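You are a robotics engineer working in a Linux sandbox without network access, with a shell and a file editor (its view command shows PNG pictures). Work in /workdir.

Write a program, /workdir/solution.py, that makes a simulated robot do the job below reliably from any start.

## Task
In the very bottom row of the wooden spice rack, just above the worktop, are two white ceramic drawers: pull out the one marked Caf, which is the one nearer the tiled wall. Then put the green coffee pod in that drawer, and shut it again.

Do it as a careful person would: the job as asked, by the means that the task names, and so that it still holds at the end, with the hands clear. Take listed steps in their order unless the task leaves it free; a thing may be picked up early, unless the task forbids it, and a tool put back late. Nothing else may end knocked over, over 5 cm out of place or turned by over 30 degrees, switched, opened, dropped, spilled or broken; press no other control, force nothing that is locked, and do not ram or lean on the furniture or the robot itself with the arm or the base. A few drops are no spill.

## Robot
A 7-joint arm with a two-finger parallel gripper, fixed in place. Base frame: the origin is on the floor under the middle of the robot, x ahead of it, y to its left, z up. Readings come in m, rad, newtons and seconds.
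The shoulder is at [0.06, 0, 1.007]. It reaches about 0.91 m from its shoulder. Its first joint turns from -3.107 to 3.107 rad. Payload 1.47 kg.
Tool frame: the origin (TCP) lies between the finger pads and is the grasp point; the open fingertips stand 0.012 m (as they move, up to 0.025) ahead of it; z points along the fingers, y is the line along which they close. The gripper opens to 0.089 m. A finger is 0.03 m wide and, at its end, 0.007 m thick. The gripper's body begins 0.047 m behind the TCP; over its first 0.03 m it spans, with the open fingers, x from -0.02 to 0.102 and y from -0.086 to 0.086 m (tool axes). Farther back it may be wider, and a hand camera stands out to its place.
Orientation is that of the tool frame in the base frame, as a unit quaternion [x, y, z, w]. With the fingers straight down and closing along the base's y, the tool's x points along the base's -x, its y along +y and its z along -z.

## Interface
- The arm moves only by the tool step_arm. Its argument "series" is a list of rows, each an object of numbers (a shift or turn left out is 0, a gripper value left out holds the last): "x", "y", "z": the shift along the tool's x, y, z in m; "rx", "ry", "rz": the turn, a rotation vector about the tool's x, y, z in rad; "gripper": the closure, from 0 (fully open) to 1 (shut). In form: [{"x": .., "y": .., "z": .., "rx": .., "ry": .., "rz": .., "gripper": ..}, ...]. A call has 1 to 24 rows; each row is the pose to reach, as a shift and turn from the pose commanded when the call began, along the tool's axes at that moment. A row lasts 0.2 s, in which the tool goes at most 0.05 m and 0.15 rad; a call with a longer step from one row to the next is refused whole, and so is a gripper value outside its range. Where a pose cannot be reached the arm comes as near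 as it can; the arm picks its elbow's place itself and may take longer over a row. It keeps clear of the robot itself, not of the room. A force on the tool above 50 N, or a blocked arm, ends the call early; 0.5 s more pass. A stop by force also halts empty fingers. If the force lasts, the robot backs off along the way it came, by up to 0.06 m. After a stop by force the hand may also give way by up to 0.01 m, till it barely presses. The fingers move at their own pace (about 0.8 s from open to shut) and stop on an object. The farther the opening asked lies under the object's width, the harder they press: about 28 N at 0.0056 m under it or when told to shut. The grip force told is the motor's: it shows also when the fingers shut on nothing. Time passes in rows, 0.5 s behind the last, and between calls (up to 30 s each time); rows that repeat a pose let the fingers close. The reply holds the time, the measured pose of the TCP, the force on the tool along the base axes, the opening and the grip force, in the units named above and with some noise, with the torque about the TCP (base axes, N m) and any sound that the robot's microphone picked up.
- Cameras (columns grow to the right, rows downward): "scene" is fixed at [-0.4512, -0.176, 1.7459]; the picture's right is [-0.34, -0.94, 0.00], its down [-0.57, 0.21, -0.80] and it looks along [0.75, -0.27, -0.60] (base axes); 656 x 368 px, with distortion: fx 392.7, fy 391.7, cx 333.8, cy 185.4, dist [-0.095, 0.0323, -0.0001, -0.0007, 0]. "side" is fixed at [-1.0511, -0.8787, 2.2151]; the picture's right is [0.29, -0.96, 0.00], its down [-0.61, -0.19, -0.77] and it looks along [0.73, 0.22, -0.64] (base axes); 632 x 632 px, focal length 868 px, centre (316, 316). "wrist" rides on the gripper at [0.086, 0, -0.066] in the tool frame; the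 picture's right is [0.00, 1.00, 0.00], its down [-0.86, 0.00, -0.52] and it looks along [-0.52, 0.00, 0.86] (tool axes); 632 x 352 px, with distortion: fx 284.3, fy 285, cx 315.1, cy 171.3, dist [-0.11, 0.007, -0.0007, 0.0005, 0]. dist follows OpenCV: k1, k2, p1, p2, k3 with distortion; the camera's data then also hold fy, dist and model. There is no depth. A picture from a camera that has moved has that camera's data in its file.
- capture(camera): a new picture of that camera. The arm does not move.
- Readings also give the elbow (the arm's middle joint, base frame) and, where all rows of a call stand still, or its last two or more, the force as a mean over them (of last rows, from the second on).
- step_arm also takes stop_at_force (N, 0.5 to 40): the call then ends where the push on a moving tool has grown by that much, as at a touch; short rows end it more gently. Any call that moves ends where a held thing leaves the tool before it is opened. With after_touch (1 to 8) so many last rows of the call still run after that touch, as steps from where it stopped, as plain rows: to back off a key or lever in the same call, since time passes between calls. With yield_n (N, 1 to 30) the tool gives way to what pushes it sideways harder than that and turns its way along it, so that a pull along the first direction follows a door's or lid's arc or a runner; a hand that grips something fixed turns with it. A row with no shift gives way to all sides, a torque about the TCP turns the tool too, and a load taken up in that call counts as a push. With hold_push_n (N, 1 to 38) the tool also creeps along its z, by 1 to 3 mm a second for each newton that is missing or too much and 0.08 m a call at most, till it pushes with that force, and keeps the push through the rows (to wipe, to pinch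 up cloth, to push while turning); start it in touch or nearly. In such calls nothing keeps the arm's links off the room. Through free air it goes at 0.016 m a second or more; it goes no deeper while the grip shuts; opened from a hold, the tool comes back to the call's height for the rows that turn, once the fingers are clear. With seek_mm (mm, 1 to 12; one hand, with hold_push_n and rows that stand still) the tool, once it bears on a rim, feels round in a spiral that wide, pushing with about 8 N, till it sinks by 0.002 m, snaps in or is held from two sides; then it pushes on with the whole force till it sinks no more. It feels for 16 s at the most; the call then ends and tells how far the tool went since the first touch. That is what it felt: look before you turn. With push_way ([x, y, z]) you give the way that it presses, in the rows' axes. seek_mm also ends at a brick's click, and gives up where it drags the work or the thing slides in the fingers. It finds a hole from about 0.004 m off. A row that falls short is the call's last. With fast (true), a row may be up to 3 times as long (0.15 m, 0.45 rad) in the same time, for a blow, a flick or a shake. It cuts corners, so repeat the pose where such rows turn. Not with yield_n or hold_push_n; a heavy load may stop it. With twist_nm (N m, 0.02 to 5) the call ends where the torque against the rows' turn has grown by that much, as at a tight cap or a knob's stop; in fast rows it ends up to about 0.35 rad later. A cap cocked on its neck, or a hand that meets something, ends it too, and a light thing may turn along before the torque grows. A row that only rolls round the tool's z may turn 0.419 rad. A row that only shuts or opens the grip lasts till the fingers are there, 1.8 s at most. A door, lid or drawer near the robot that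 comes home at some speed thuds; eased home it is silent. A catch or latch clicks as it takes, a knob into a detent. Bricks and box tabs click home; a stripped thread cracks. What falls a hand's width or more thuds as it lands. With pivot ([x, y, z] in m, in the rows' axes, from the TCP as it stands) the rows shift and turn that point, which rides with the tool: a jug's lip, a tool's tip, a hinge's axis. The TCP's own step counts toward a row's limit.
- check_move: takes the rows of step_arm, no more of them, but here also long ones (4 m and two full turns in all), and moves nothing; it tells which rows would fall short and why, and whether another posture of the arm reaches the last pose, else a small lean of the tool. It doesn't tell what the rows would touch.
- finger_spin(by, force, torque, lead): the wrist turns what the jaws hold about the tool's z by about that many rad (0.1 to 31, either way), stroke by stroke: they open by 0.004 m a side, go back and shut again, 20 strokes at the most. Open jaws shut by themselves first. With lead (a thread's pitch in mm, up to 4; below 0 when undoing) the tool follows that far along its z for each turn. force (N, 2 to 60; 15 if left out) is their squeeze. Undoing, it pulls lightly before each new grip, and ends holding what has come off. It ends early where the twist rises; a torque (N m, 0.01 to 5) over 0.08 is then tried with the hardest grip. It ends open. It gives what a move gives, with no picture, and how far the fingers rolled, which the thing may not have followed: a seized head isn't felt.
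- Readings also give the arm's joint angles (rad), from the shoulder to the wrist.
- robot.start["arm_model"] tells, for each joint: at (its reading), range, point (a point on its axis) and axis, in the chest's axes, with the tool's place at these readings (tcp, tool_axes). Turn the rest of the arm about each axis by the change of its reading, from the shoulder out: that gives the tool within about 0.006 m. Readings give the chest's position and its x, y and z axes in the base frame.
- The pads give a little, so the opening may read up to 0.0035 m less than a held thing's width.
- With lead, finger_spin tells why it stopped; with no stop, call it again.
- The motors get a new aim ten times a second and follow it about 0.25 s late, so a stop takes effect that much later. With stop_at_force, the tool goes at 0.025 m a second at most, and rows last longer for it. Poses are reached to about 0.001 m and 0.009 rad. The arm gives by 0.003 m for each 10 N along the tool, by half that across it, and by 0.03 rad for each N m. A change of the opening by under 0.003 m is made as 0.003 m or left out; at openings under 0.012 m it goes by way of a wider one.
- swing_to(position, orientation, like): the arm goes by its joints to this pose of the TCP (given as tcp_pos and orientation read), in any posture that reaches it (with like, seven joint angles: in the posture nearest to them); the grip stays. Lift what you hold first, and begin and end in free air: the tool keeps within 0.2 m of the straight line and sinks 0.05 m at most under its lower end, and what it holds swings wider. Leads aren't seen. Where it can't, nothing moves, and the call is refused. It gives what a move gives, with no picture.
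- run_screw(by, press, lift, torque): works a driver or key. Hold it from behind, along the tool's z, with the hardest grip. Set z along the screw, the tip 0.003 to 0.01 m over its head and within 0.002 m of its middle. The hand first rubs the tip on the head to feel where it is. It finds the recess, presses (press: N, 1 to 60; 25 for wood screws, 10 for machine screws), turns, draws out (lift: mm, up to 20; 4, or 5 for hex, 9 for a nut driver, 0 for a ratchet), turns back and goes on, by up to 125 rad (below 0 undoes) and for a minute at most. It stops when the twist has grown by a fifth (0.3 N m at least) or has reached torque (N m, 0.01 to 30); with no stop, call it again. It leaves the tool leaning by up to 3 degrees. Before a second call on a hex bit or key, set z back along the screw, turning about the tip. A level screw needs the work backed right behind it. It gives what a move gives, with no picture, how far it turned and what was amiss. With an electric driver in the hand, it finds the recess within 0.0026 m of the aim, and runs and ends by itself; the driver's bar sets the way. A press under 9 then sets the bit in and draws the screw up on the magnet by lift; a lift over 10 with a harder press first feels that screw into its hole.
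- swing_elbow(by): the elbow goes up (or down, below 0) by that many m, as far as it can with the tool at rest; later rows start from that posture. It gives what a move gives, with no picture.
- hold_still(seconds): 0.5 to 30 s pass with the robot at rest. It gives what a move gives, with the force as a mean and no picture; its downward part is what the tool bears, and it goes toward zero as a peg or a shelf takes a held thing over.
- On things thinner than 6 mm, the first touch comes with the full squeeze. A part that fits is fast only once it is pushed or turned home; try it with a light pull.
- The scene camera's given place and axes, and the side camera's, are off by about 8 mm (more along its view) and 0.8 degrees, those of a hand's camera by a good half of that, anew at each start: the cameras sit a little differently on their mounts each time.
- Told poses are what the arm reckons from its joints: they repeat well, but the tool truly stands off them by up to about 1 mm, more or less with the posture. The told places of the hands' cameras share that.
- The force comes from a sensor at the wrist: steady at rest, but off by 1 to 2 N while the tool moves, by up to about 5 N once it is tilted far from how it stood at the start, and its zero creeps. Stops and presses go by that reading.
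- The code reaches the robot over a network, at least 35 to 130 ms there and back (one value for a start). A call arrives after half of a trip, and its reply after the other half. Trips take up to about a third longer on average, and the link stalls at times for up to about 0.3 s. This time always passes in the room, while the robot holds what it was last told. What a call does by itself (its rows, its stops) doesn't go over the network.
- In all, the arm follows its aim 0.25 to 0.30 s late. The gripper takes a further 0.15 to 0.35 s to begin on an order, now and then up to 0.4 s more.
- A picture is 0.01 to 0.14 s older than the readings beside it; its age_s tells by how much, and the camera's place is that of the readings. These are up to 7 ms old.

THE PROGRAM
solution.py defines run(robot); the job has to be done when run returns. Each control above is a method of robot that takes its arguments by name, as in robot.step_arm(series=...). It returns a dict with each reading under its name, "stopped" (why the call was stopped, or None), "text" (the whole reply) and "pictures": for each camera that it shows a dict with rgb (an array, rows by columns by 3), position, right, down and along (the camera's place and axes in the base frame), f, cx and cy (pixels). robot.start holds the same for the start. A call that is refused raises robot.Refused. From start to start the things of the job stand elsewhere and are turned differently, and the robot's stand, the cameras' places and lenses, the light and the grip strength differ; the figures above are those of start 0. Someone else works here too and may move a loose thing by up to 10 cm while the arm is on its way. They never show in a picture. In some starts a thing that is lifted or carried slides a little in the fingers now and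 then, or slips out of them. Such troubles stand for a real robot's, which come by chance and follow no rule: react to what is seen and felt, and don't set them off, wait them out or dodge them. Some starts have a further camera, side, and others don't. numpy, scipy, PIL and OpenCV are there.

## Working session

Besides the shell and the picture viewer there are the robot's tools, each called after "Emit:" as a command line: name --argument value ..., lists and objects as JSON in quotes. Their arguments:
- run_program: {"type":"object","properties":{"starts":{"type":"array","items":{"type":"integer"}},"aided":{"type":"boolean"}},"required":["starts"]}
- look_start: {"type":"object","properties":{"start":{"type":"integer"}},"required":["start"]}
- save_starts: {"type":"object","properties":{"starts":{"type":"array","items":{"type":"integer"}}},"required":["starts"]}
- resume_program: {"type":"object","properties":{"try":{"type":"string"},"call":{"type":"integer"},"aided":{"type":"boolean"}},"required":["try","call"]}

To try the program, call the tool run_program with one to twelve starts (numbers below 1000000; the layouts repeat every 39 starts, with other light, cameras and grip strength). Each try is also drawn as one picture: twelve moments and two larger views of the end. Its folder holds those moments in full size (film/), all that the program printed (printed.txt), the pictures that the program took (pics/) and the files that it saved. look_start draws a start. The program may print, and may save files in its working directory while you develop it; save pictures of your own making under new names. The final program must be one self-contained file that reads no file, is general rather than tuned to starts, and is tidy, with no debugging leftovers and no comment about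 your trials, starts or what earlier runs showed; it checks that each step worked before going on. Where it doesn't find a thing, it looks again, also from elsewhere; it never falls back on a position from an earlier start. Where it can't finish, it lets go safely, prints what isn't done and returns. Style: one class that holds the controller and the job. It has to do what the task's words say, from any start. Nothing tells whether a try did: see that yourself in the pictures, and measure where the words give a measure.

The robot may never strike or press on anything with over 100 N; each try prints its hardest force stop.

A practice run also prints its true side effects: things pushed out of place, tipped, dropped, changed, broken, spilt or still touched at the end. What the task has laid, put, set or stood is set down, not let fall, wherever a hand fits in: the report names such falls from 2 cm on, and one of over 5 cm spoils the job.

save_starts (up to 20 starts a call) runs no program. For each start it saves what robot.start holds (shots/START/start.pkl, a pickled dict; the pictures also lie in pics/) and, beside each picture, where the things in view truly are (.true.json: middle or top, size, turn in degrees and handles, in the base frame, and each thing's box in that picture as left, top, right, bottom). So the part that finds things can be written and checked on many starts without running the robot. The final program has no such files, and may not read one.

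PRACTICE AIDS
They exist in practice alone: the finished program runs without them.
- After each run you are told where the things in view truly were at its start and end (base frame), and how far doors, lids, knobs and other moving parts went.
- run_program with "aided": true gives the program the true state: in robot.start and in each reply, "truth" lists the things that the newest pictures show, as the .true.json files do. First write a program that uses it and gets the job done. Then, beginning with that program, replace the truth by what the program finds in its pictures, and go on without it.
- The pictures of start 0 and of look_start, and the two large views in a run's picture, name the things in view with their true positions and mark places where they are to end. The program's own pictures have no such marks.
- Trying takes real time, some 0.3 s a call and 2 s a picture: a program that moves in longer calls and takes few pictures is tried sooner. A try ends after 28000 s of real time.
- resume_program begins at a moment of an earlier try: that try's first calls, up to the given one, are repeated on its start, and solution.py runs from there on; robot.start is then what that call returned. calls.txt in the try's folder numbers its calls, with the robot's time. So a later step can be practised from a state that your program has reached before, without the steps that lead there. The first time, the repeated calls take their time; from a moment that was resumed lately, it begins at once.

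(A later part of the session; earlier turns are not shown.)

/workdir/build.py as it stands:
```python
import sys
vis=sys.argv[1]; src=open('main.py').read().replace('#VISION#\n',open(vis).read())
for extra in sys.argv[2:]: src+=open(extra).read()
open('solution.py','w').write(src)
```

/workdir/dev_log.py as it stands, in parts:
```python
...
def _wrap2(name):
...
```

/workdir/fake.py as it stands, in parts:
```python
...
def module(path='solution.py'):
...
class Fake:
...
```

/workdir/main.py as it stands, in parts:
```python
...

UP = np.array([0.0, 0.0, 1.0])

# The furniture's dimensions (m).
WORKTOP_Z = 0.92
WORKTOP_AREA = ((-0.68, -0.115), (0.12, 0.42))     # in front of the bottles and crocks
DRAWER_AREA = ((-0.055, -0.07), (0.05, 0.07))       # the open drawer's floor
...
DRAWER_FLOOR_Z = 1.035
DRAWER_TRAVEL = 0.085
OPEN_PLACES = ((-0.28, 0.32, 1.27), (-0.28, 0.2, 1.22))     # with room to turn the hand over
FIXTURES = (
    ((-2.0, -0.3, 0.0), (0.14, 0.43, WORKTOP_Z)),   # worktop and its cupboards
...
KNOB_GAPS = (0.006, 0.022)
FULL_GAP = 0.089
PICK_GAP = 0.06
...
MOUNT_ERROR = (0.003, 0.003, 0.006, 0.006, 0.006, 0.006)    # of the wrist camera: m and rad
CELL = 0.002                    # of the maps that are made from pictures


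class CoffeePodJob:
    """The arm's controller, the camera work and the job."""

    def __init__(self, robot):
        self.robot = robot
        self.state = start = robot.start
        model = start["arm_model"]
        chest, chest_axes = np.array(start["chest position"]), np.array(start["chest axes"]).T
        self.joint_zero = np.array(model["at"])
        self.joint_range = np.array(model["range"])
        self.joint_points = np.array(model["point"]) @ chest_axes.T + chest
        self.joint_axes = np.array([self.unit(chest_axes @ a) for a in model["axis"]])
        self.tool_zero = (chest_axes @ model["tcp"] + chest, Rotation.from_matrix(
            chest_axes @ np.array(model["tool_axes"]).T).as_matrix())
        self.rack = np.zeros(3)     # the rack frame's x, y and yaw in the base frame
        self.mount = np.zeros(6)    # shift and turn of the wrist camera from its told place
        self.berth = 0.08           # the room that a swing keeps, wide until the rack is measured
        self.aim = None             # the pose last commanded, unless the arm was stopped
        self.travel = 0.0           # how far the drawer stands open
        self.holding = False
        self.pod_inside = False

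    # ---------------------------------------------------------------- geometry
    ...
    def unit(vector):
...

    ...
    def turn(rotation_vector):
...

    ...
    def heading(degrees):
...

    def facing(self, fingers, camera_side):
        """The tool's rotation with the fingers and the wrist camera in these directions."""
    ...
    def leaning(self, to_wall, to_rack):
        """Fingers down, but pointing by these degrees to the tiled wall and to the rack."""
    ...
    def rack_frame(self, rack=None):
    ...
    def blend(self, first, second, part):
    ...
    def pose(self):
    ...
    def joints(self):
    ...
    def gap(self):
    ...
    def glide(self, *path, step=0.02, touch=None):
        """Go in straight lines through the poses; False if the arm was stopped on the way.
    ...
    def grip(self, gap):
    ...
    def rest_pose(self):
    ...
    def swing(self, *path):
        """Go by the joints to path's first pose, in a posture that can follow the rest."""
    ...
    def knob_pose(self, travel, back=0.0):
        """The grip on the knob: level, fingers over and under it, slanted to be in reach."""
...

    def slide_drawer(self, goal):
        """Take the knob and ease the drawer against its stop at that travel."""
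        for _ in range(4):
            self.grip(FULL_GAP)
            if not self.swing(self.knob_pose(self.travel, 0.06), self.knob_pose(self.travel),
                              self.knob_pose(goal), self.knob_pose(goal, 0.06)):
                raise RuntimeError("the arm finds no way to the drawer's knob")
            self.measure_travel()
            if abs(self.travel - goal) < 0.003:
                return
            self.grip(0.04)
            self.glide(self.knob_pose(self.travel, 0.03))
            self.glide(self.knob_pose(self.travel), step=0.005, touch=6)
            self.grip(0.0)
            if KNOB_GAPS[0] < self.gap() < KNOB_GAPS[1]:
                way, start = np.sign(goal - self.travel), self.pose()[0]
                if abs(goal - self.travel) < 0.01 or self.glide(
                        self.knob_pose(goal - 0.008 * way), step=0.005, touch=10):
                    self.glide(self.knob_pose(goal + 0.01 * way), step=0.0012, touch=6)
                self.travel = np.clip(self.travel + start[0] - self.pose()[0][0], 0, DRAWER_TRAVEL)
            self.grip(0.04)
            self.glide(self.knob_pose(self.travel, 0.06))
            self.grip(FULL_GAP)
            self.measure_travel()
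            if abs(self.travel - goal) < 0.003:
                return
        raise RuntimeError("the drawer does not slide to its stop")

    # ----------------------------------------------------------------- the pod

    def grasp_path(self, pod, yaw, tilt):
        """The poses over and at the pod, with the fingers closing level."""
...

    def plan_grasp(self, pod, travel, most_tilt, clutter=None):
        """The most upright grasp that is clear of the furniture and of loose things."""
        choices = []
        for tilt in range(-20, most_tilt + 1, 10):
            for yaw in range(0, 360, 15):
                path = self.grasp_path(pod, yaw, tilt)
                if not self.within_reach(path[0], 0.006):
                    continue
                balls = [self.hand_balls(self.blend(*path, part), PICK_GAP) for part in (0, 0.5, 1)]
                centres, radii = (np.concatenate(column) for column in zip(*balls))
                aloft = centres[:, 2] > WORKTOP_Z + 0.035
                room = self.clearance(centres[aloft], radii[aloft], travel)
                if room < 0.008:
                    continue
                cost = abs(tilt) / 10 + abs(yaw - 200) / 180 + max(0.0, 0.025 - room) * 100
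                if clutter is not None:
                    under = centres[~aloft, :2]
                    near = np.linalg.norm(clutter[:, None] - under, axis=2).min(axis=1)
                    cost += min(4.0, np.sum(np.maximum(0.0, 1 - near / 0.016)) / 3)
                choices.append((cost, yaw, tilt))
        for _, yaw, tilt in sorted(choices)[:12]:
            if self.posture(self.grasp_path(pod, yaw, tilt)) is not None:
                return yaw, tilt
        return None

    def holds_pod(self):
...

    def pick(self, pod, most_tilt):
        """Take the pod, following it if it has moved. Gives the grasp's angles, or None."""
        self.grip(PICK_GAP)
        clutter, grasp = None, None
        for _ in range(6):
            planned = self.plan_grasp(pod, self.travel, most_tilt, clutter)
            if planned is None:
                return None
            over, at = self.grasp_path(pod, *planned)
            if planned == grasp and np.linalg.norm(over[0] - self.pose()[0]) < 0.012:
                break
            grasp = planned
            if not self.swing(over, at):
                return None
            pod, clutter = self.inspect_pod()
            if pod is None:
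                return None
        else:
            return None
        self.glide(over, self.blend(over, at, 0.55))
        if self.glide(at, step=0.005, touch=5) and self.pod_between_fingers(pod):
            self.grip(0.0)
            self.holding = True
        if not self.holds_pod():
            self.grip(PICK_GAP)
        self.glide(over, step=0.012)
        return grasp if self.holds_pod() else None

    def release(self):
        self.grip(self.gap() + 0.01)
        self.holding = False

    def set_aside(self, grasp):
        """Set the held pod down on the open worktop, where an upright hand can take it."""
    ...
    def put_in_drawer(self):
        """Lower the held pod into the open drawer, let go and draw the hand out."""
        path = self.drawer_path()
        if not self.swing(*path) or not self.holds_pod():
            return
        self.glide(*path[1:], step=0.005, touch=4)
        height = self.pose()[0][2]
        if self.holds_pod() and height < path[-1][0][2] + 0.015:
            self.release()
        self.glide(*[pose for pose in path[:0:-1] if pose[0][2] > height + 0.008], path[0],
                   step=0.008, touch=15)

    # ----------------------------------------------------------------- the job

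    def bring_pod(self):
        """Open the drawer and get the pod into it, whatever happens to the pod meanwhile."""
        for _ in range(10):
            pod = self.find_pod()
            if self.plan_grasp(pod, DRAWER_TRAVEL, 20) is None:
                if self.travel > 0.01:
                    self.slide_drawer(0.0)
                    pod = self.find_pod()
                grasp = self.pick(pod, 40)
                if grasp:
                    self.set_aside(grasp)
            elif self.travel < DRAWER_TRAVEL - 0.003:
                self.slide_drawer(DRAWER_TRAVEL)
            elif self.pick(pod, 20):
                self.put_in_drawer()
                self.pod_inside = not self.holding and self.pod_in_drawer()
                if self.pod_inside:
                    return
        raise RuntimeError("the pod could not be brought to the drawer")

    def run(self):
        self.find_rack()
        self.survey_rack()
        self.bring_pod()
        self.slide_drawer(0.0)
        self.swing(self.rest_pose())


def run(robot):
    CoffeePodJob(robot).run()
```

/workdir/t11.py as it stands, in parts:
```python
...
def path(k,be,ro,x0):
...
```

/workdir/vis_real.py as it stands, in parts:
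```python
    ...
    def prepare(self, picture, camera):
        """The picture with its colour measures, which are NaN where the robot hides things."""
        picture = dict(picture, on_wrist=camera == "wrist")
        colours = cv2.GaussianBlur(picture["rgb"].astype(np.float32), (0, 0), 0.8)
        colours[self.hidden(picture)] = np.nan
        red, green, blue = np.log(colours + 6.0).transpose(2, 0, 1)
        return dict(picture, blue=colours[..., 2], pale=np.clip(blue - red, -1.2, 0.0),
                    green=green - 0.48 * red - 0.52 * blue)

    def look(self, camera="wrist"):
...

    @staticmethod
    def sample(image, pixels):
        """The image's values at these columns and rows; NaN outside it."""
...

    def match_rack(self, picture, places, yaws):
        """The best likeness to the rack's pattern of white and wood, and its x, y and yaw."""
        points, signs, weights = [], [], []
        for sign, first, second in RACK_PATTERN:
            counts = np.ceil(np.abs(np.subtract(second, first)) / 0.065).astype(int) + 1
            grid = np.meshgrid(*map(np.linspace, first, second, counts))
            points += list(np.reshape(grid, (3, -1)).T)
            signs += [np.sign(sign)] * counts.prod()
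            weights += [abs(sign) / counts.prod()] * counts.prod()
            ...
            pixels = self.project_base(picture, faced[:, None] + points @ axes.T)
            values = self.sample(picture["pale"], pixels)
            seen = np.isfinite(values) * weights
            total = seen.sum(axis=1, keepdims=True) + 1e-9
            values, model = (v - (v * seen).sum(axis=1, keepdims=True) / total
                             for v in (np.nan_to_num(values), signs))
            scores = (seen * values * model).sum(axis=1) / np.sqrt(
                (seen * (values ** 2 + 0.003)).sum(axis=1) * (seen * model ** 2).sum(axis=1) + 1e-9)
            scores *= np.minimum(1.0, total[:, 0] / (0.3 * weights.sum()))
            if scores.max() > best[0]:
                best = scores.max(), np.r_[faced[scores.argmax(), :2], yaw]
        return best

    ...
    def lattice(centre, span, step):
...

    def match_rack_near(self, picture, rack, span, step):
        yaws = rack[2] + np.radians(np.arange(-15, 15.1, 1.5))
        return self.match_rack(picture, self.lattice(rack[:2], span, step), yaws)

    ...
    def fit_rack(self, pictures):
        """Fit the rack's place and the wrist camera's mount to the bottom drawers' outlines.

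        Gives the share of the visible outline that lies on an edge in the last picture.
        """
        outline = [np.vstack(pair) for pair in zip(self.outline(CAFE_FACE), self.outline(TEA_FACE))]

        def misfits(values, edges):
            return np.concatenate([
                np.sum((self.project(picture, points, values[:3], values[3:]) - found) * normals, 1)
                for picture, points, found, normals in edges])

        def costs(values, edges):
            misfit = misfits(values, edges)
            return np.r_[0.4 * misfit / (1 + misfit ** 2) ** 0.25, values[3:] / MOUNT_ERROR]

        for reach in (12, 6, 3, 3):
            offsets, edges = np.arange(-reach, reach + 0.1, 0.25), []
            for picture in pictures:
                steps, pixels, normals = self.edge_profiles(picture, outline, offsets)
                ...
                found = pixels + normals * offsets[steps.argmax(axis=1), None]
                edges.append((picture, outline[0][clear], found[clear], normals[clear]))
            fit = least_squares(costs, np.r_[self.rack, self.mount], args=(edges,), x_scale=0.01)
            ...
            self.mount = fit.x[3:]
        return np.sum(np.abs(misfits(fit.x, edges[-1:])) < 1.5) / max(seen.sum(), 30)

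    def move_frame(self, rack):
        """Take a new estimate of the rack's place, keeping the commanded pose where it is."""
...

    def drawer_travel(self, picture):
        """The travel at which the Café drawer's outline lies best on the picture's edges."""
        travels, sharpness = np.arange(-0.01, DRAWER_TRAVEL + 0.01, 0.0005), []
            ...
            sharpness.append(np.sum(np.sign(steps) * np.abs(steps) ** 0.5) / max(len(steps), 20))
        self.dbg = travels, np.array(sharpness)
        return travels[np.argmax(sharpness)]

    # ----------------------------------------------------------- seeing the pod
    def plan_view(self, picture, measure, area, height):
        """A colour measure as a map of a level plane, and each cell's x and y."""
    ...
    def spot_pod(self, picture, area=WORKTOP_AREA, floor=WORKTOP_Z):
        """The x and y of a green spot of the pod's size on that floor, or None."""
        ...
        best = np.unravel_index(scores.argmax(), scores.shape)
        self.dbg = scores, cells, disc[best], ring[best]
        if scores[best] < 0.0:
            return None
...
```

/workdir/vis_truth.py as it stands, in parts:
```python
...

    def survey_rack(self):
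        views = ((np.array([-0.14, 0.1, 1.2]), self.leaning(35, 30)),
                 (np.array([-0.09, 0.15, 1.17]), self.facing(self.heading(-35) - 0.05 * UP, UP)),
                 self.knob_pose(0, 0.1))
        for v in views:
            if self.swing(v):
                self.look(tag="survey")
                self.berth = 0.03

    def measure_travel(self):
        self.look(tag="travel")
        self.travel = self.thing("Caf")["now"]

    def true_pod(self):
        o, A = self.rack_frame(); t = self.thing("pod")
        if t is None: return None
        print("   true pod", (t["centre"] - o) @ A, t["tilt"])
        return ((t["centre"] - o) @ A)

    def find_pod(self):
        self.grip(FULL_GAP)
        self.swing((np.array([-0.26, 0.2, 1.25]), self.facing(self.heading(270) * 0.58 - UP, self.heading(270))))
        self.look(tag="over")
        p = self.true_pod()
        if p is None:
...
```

```bash
cd /workdir; python3 - <<'EOF'
def rep(a,b):
    global s
    assert s.count(a)==1,(s.count(a),a)
    s=s.replace(a,b)
def between(a,b,new):
    global s
    i=s.index(a); j=s.index(b,i) if b else len(s); s=s[:i]+new+s[j:]
s=open('vis_real.py').read()
rep("0.48 * red - 0.52 * blue","0.55 * red - 0.45 * blue")
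rep("def match_rack(self, picture, places, yaws):","def match_rack(self, picture, places, yaws, least_seen):")
rep("(0.3 * weights.sum())","(least_seen * weights.sum())")
between("    def match_rack_near(","    @staticmethod\n    def outline",'''    def match_rack_near(self, picture, rack, span, least_seen):
        yaws = rack[2] + np.radians(np.arange(-15, 15.1, 1.5))
        return self.match_rack(picture, self.lattice(rack[:2], span, 0.005), yaws, least_seen)

    def find_rack(self):
        """Place the rack roughly, by whichever camera shows it."""
        places = self.lattice(self.joint_points[1, :2], 1.1, 0.02)
        yaws = np.radians(np.arange(0, 360, 7.5))
        cameras = [name for name in ("scene", "side", "wrist") if name in self.state["pictures"]]
        roll = -np.copysign(1.2, self.joints()[6])
        for _ in range(4):
            for camera in cameras:
                picture = self.look(camera)
                rack = self.match_rack(picture, places, yaws, 0.6)[1]
                likeness, rack = self.match_rack_near(picture, rack, 0.04, 0.6)
                if likeness > RACK_LIKENESS:
                    self.move_frame(rack)
                    return
            position, rotation = self.pose()
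            inward = 0.015 * self.unit((self.joint_points[1] - position) * (1, 1, 0))
            self.glide((position + inward + 0.03 * UP, rotation @ self.turn(UP * roll)), touch=5)
        raise RuntimeError("the spice rack was not found")

''')
rep("        self.dbg = travels, np.array(sharpness)\n        return travels[np.argmax(sharpness)]\n",'''        best = travels[np.argmax(sharpness)]
        rivals = np.array(sharpness)[np.abs(travels - best) > 0.01]
        return best if max(sharpness) > 1.5 * rivals.max() else None

    def measure_travel(self):
        """Read how far the drawer stands open from in front of it, drawing back if need be."""
        for back in (0.06, 0.09, 0.12):
            self.glide(self.knob_pose(self.travel, back))
            travel = self.drawer_travel(self.look())
            if travel is not None:
                self.travel = float(np.clip(travel, 0.0, DRAWER_TRAVEL))
                return
        raise RuntimeError("the drawer's front is not to be seen")
''')
rep('''    def drawer_travel(self, picture):
        """The travel at which the Café drawer's outline lies best on the picture's edges."""''','''    def survey_rack(self):
        """Measure the rack from afar, then from near, with the hand turned differently."""
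        for view in ((np.array([-0.17, 0.11, 1.21]), self.leaning(35, 30)),
                     (np.array([-0.18, 0.15, 1.17]), self.facing(self.heading(-20), UP)),
                     (np.array([-0.22, 0.17, 1.22]), self.leaning(25, 35))):
            if self.swing(view):
                pictures = [self.look()]
                likeness, rack = self.match_rack_near(pictures[0], self.rack, 0.1, 0.3)
                if likeness > RACK_LIKENESS:
                    self.move_frame(rack)
                    if self.fit_rack(pictures) > OUTLINE_SHARE:
                        break
        else:
            raise RuntimeError("the bottom drawers were not recognised from near")
        self.berth = 0.03
        for view in (self.knob_pose(0.0, 0.1), self.worktop_views()[0]):
            if self.swing(view):
                pictures.append(self.look())
                share = self.fit_rack(pictures)
        if len(pictures) < 2 or share < OUTLINE_SHARE:
            raise RuntimeError("the bottom drawers could not be measured")

    def drawer_travel(self, picture):
        """The travel at which the Café drawer's outline lies on the picture's edges, or None."""''')
between("        Gives the share of the visible",'        """\n        outline = [np',"        Gives the share of the visible outline that lies on edges.\n")
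rep("offsets, edges = np.arange(-reach, reach + 0.1, 0.25), []","offsets, edges, visible = np.arange(-reach, reach + 0.1, 0.25), [], 0")
rep("                edges.append((picture,","                visible += seen.sum()\n                edges.append((picture,")
rep("misfits(fit.x, edges[-1:])) < 1.5) / max(seen.sum(), 30)","misfits(fit.x, edges)) < 1.5) / max(visible, 40)")
rep("        self.dbg = scores, cells, disc[best], ring[best]\n        if scores[best] < 0.0:","        if scores[best] < POD_CONTRAST:")
s+='''    def spot_clutter(self, picture, pod):
        """The x and y of the cells that small pale things cover on the worktop."""
        pale, cells = self.plan_view(picture, "pale", WORKTOP_AREA, WORKTOP_Z + 0.01)
        disc = cv2.getStructuringElement(cv2.MORPH_ELLIPSE, (25, 25))
        standing_out = cv2.morphologyEx(np.nan_to_num(pale, nan=-1.2), cv2.MORPH_TOPHAT, disc)
        covered = (standing_out > 0.3) & (np.linalg.norm(cells - pod, axis=2) > 0.028)
        return cells[::2, ::2][covered[::2, ::2]]

    def worktop_views(self):
        """Poses that show the worktop: from above, then slantwise under the rack."""
        above = self.facing(0.58 * self.heading(270) - UP, self.heading(270))
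        places = ((-0.26, 0.2, 1.25), (-0.38, 0.32, 1.2), (-0.18, 0.3, 1.2), (-0.42, 0.12, 1.2))
        return [(np.array(place), above) for place in places] + [
            (np.array([-0.2, 0.14, 1.03]), self.facing(self.heading(-25) - 0.1 * UP, UP))]

    def find_pod(self):
        """The pod's x and y on the worktop, or None. Notes what else lies there."""
        self.grip(FULL_GAP)
        for view in self.worktop_views():
            if self.swing(view):
                picture = self.look()
                pod = self.spot_pod(picture)
                if pod is not None:
                    self.clutter = self.spot_clutter(picture, pod)
                    return pod
        return None

    def pod_in_drawer(self):
        rotation = self.facing(self.leaning(38, 18)[:, 2], self.heading(270))
        return (self.swing((np.array([-0.07, 0.07, 1.19]), rotation))
                and self.spot_pod(self.look(), DRAWER_AREA, DRAWER_FLOOR_Z) is not None)

'''
open('vis_real.py','w').write(s)

s=open('main.py').read()
between("CELL = 0.002","\n\nclass Coffee",'''
# What counts as seen.
CELL = 0.002                    # size of a cell in the maps that are made from pictures (m)
RACK_LIKENESS = 0.78            # correlation with the rack's pattern
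OUTLINE_SHARE = 0.6             # share of the drawers' outlines that has to lie on edges
POD_CONTRAST = 0.09             # how much greener than its surround the pod is at least
''')
rep("        self.holding = False\n        self.pod_inside = False\n","        self.clutter = np.zeros((0, 2))\n        self.holding = False\n        self.done = 0               # how many of the job's steps are done\n")
between("    def slide_drawer(","    # ----------------------------------------------------------------- the pod",'''    def slide_drawer(self, goal):
        """Take the knob and ease the drawer against its stop at that travel."""
        self.grip(FULL_GAP)
        if not self.swing(self.knob_pose(self.travel, 0.06), self.knob_pose(self.travel),
                          self.knob_pose(goal), self.knob_pose(goal, 0.06)):
            raise RuntimeError("the arm finds no way to the drawer's knob")
        self.measure_travel()
        for _ in range(4):
            self.grip(0.04)
            self.glide(self.knob_pose(self.travel, 0.03))
            self.glide(self.knob_pose(self.travel), step=0.005, touch=6)
            self.grip(0.0)
            if KNOB_GAPS[0] < self.gap() < KNOB_GAPS[1]:
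                way, start = (1 if goal > 0 else -1), self.pose()[0]
                if abs(goal - self.travel) < 0.006 or self.glide(
                        self.knob_pose(goal - 0.005 * way), step=0.005, touch=10):
                    self.glide(self.knob_pose(goal + 0.01 * way), step=0.0006, touch=6)
                self.travel = np.clip(self.travel + start[0] - self.pose()[0][0], 0, DRAWER_TRAVEL)
            self.grip(0.04)
            self.glide(self.knob_pose(self.travel, 0.06))
            self.grip(FULL_GAP)
            self.measure_travel()
            if abs(self.travel - goal) < 0.004:
                self.travel = goal
                return
        raise RuntimeError("the drawer does not slide to its stop")

''')
rep("def plan_grasp(self, pod, travel, most_tilt, clutter=None):","def plan_grasp(self, pod, travel, most_tilt):")
rep('''                if clutter is not None:
                    under = centres[~aloft, :2]
                    near = np.linalg.norm(clutter[:, None] - under, axis=2).min(axis=1)
                    cost += min(4.0, np.sum(np.maximum(0.0, 1 - near / 0.016)) / 3)
''','''                near = np.linalg.norm(self.clutter[:, None] - centres[~aloft, :2], axis=2)
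                cost += min(4.0, np.sum(np.maximum(0.0, 1 - near.min(axis=1) / 0.018)))
''')
between("    def pick(self","    def release(",'''    def pick(self, pod, most_tilt):
        """Take the pod, following it if it has moved. Gives the grasp's angles, or None."""
        self.grip(PICK_GAP)
        for _ in range(6):
            grasp = self.plan_grasp(pod, self.travel, most_tilt)
            if grasp is None or not self.swing(*self.grasp_path(pod, *grasp)):
                return None
            expected, pod = pod, self.spot_pod(self.look())
            if pod is None:
                return None
            if np.linalg.norm(pod - expected) < 0.006:
                break
        else:
            return None
        over, at = self.grasp_path(pod, *grasp)
        self.glide(over, self.blend(over, at, 0.55))
        if self.glide(at, step=0.005, touch=5):
            seen = self.spot_pod(self.look())
            if seen is not None and np.linalg.norm(seen - pod) < 0.012:
                self.grip(0.0)
                self.holding = True
        if not self.holds_pod():
            self.grip(PICK_GAP)
        self.glide(over, step=0.012)
        return grasp if self.holds_pod() else None

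''')
rep('''        """Lower the held pod into the open drawer, let go and draw the hand out."""''','''        """Lower the held pod into the open drawer and draw the hand out; True if it let go."""''')
between("        if not self.swing(*path) or not self.holds_pod():","def run(robot)",'''        if not self.swing(*path) or not self.holds_pod():
            return False
        self.glide(*path[1:], step=0.005, touch=4)
        height = self.pose()[0][2]
        placed = self.holds_pod() and height < HIGHEST_RELEASE_Z
        if placed:
            self.release()
        self.glide(*[pose for pose in path[:0:-1] if pose[0][2] > height + 0.008], path[0],
                   step=0.008, touch=15)
        return placed

    # ----------------------------------------------------------------- the job

    def open_drawer(self):
        """Pull the drawer out, first moving the pod if the drawer would cover it."""
        for _ in range(6):
            pod = self.find_pod()
            if pod is None:
                raise RuntimeError("the pod was not found")
            if self.plan_grasp(pod, DRAWER_TRAVEL, 20) is not None:
                self.slide_drawer(DRAWER_TRAVEL)
                return pod
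            if self.travel > 0.0:
                self.slide_drawer(0.0)
            grasp = self.pick(pod, 60)
            if grasp:
                self.set_aside(grasp)
        raise RuntimeError("the pod lies where the hand cannot take it")

    def stow_pod(self, pod):
        """Get the pod into the open drawer, fetching it again if it is moved or slips."""
        for _ in range(8):
            placed = False
            grasp = self.pick(pod, 20)
            if grasp:
                placed = self.put_in_drawer()
                if self.holds_pod():
                    self.set_aside(grasp)
                elif self.pod_in_drawer():
                    return
            pod = self.find_pod()
            if pod is None:
                if placed:
                    return
                raise RuntimeError("the pod was lost")
            if self.plan_grasp(pod, DRAWER_TRAVEL, 20) is None:
                pod = self.open_drawer()
        raise RuntimeError("the pod could not be brought to the drawer")

    def run(self):
        try:
            self.find_rack()
            self.survey_rack()
            pod = self.open_drawer()
            self.done = 1
            self.stow_pod(pod)
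            self.done = 2
            self.slide_drawer(0.0)
            self.done = 3
        except (RuntimeError, self.robot.Refused) as trouble:
            print(f"Stopped because {trouble}. Not done: {', '.join(STEPS[self.done:])}.")
            if self.holds_pod():
                self.set_aside((180, 0))
        if not self.holding:
            self.grip(FULL_GAP)
        if self.berth < 0.05:
            self.swing(self.rest_pose())


''')
rep("DRAWER_TRAVEL = 0.085\n","DRAWER_TRAVEL = 0.085\nHIGHEST_RELEASE_Z = 1.106                       # of the TCP, with the pod in the drawer\n")
rep("UP = np.array([0.0, 0.0, 1.0])\n",'UP = np.array([0.0, 0.0, 1.0])\nSTEPS = ("pulling out the drawer", "putting the pod in it", "shutting the drawer")\n')
open('main.py','w').write(s)
EOF
cat > dev_log2.py <<'EOF'
_look=CoffeePodJob.look
def _look2(self,camera='wrist'):
    import pickle,sys
    p=_look(self,camera); self.count=getattr(self,'count',0)+1; tag=sys._getframe(1).f_code.co_name
    raw={k:v for k,v in p.items() if k not in('blue','pale','green')}
    st={k:self.state[k] for k in('tcp_pos','orientation','finger_gap','joint angles')}
    pickle.dump(dict(tag=tag,pic=raw,state=st,rack=self.rack,mount=self.mount,travel=self.travel),open(f'look_{self.count:02d}_{tag}.pkl','wb'))
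    return p
CoffeePodJob.look=_look2
for _n in ('spot_pod','fit_rack','match_rack_near','drawer_travel','put_in_drawer'): _wrap2(_n)
_sv=CoffeePodJob.survey_rack
def _sv2(self):
    _sv(self); o,A=self.rack_frame(); print('RACK middle',(o+A@[.077,0,0])[:2].round(4),'yaw %.2f'%np.degrees(self.rack[2]))
CoffeePodJob.survey_rack=_sv2
EOF
python3 build.py vis_real.py dev_log.py dev_log2.py; python3 -m pyflakes solution.py 2>/dev/null | head; cat > t22.py <<'EOF'
from fake import *
m=module(); R=[]
for i in sorted(map(int,os.listdir('shots'))):
    f=Fake(i,m); j=f.j
    p=j.prepare(f.start['pictures']['wrist'],'wrist')
    r=j.match_rack(p,j.lattice(j.joint_points[1,:2],1.1,.02),np.radians(np.arange(0,360,7.5)),.6)[1]
    sc,r=m.CoffeePodJob.match_rack(j,p,j.lattice(r[:2],.04,.005),r[2]+np.radians(np.arange(-15,15,1.5)),.6); R.append((round(sc,2),i,round(np.linalg.norm(r[:2]-f.o[:2]),2)))
print([tuple(map(float,r)) for r in sorted(R)[::-1][:14]])
EOF
python3 t22.py
```

```text
[(0.96, 59.0, 0.01), (0.96, 15.0, 0.0), (0.95, 18.0, 0.01), (0.95, 7.0, 0.01), (0.94, 78.0, 0.01), (0.94, 65.0, 0.03), (0.94, 19.0, 0.02), (0.94, 17.0, 0.01), (0.94, 9.0, 0.02), (0.93, 41.0, 0.01), (0.92, 10.0, 0.02), (0.91, 2.0, 0.01), (0.9, 40.0, 0.01), (0.9, 16.0, 0.01)]
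```

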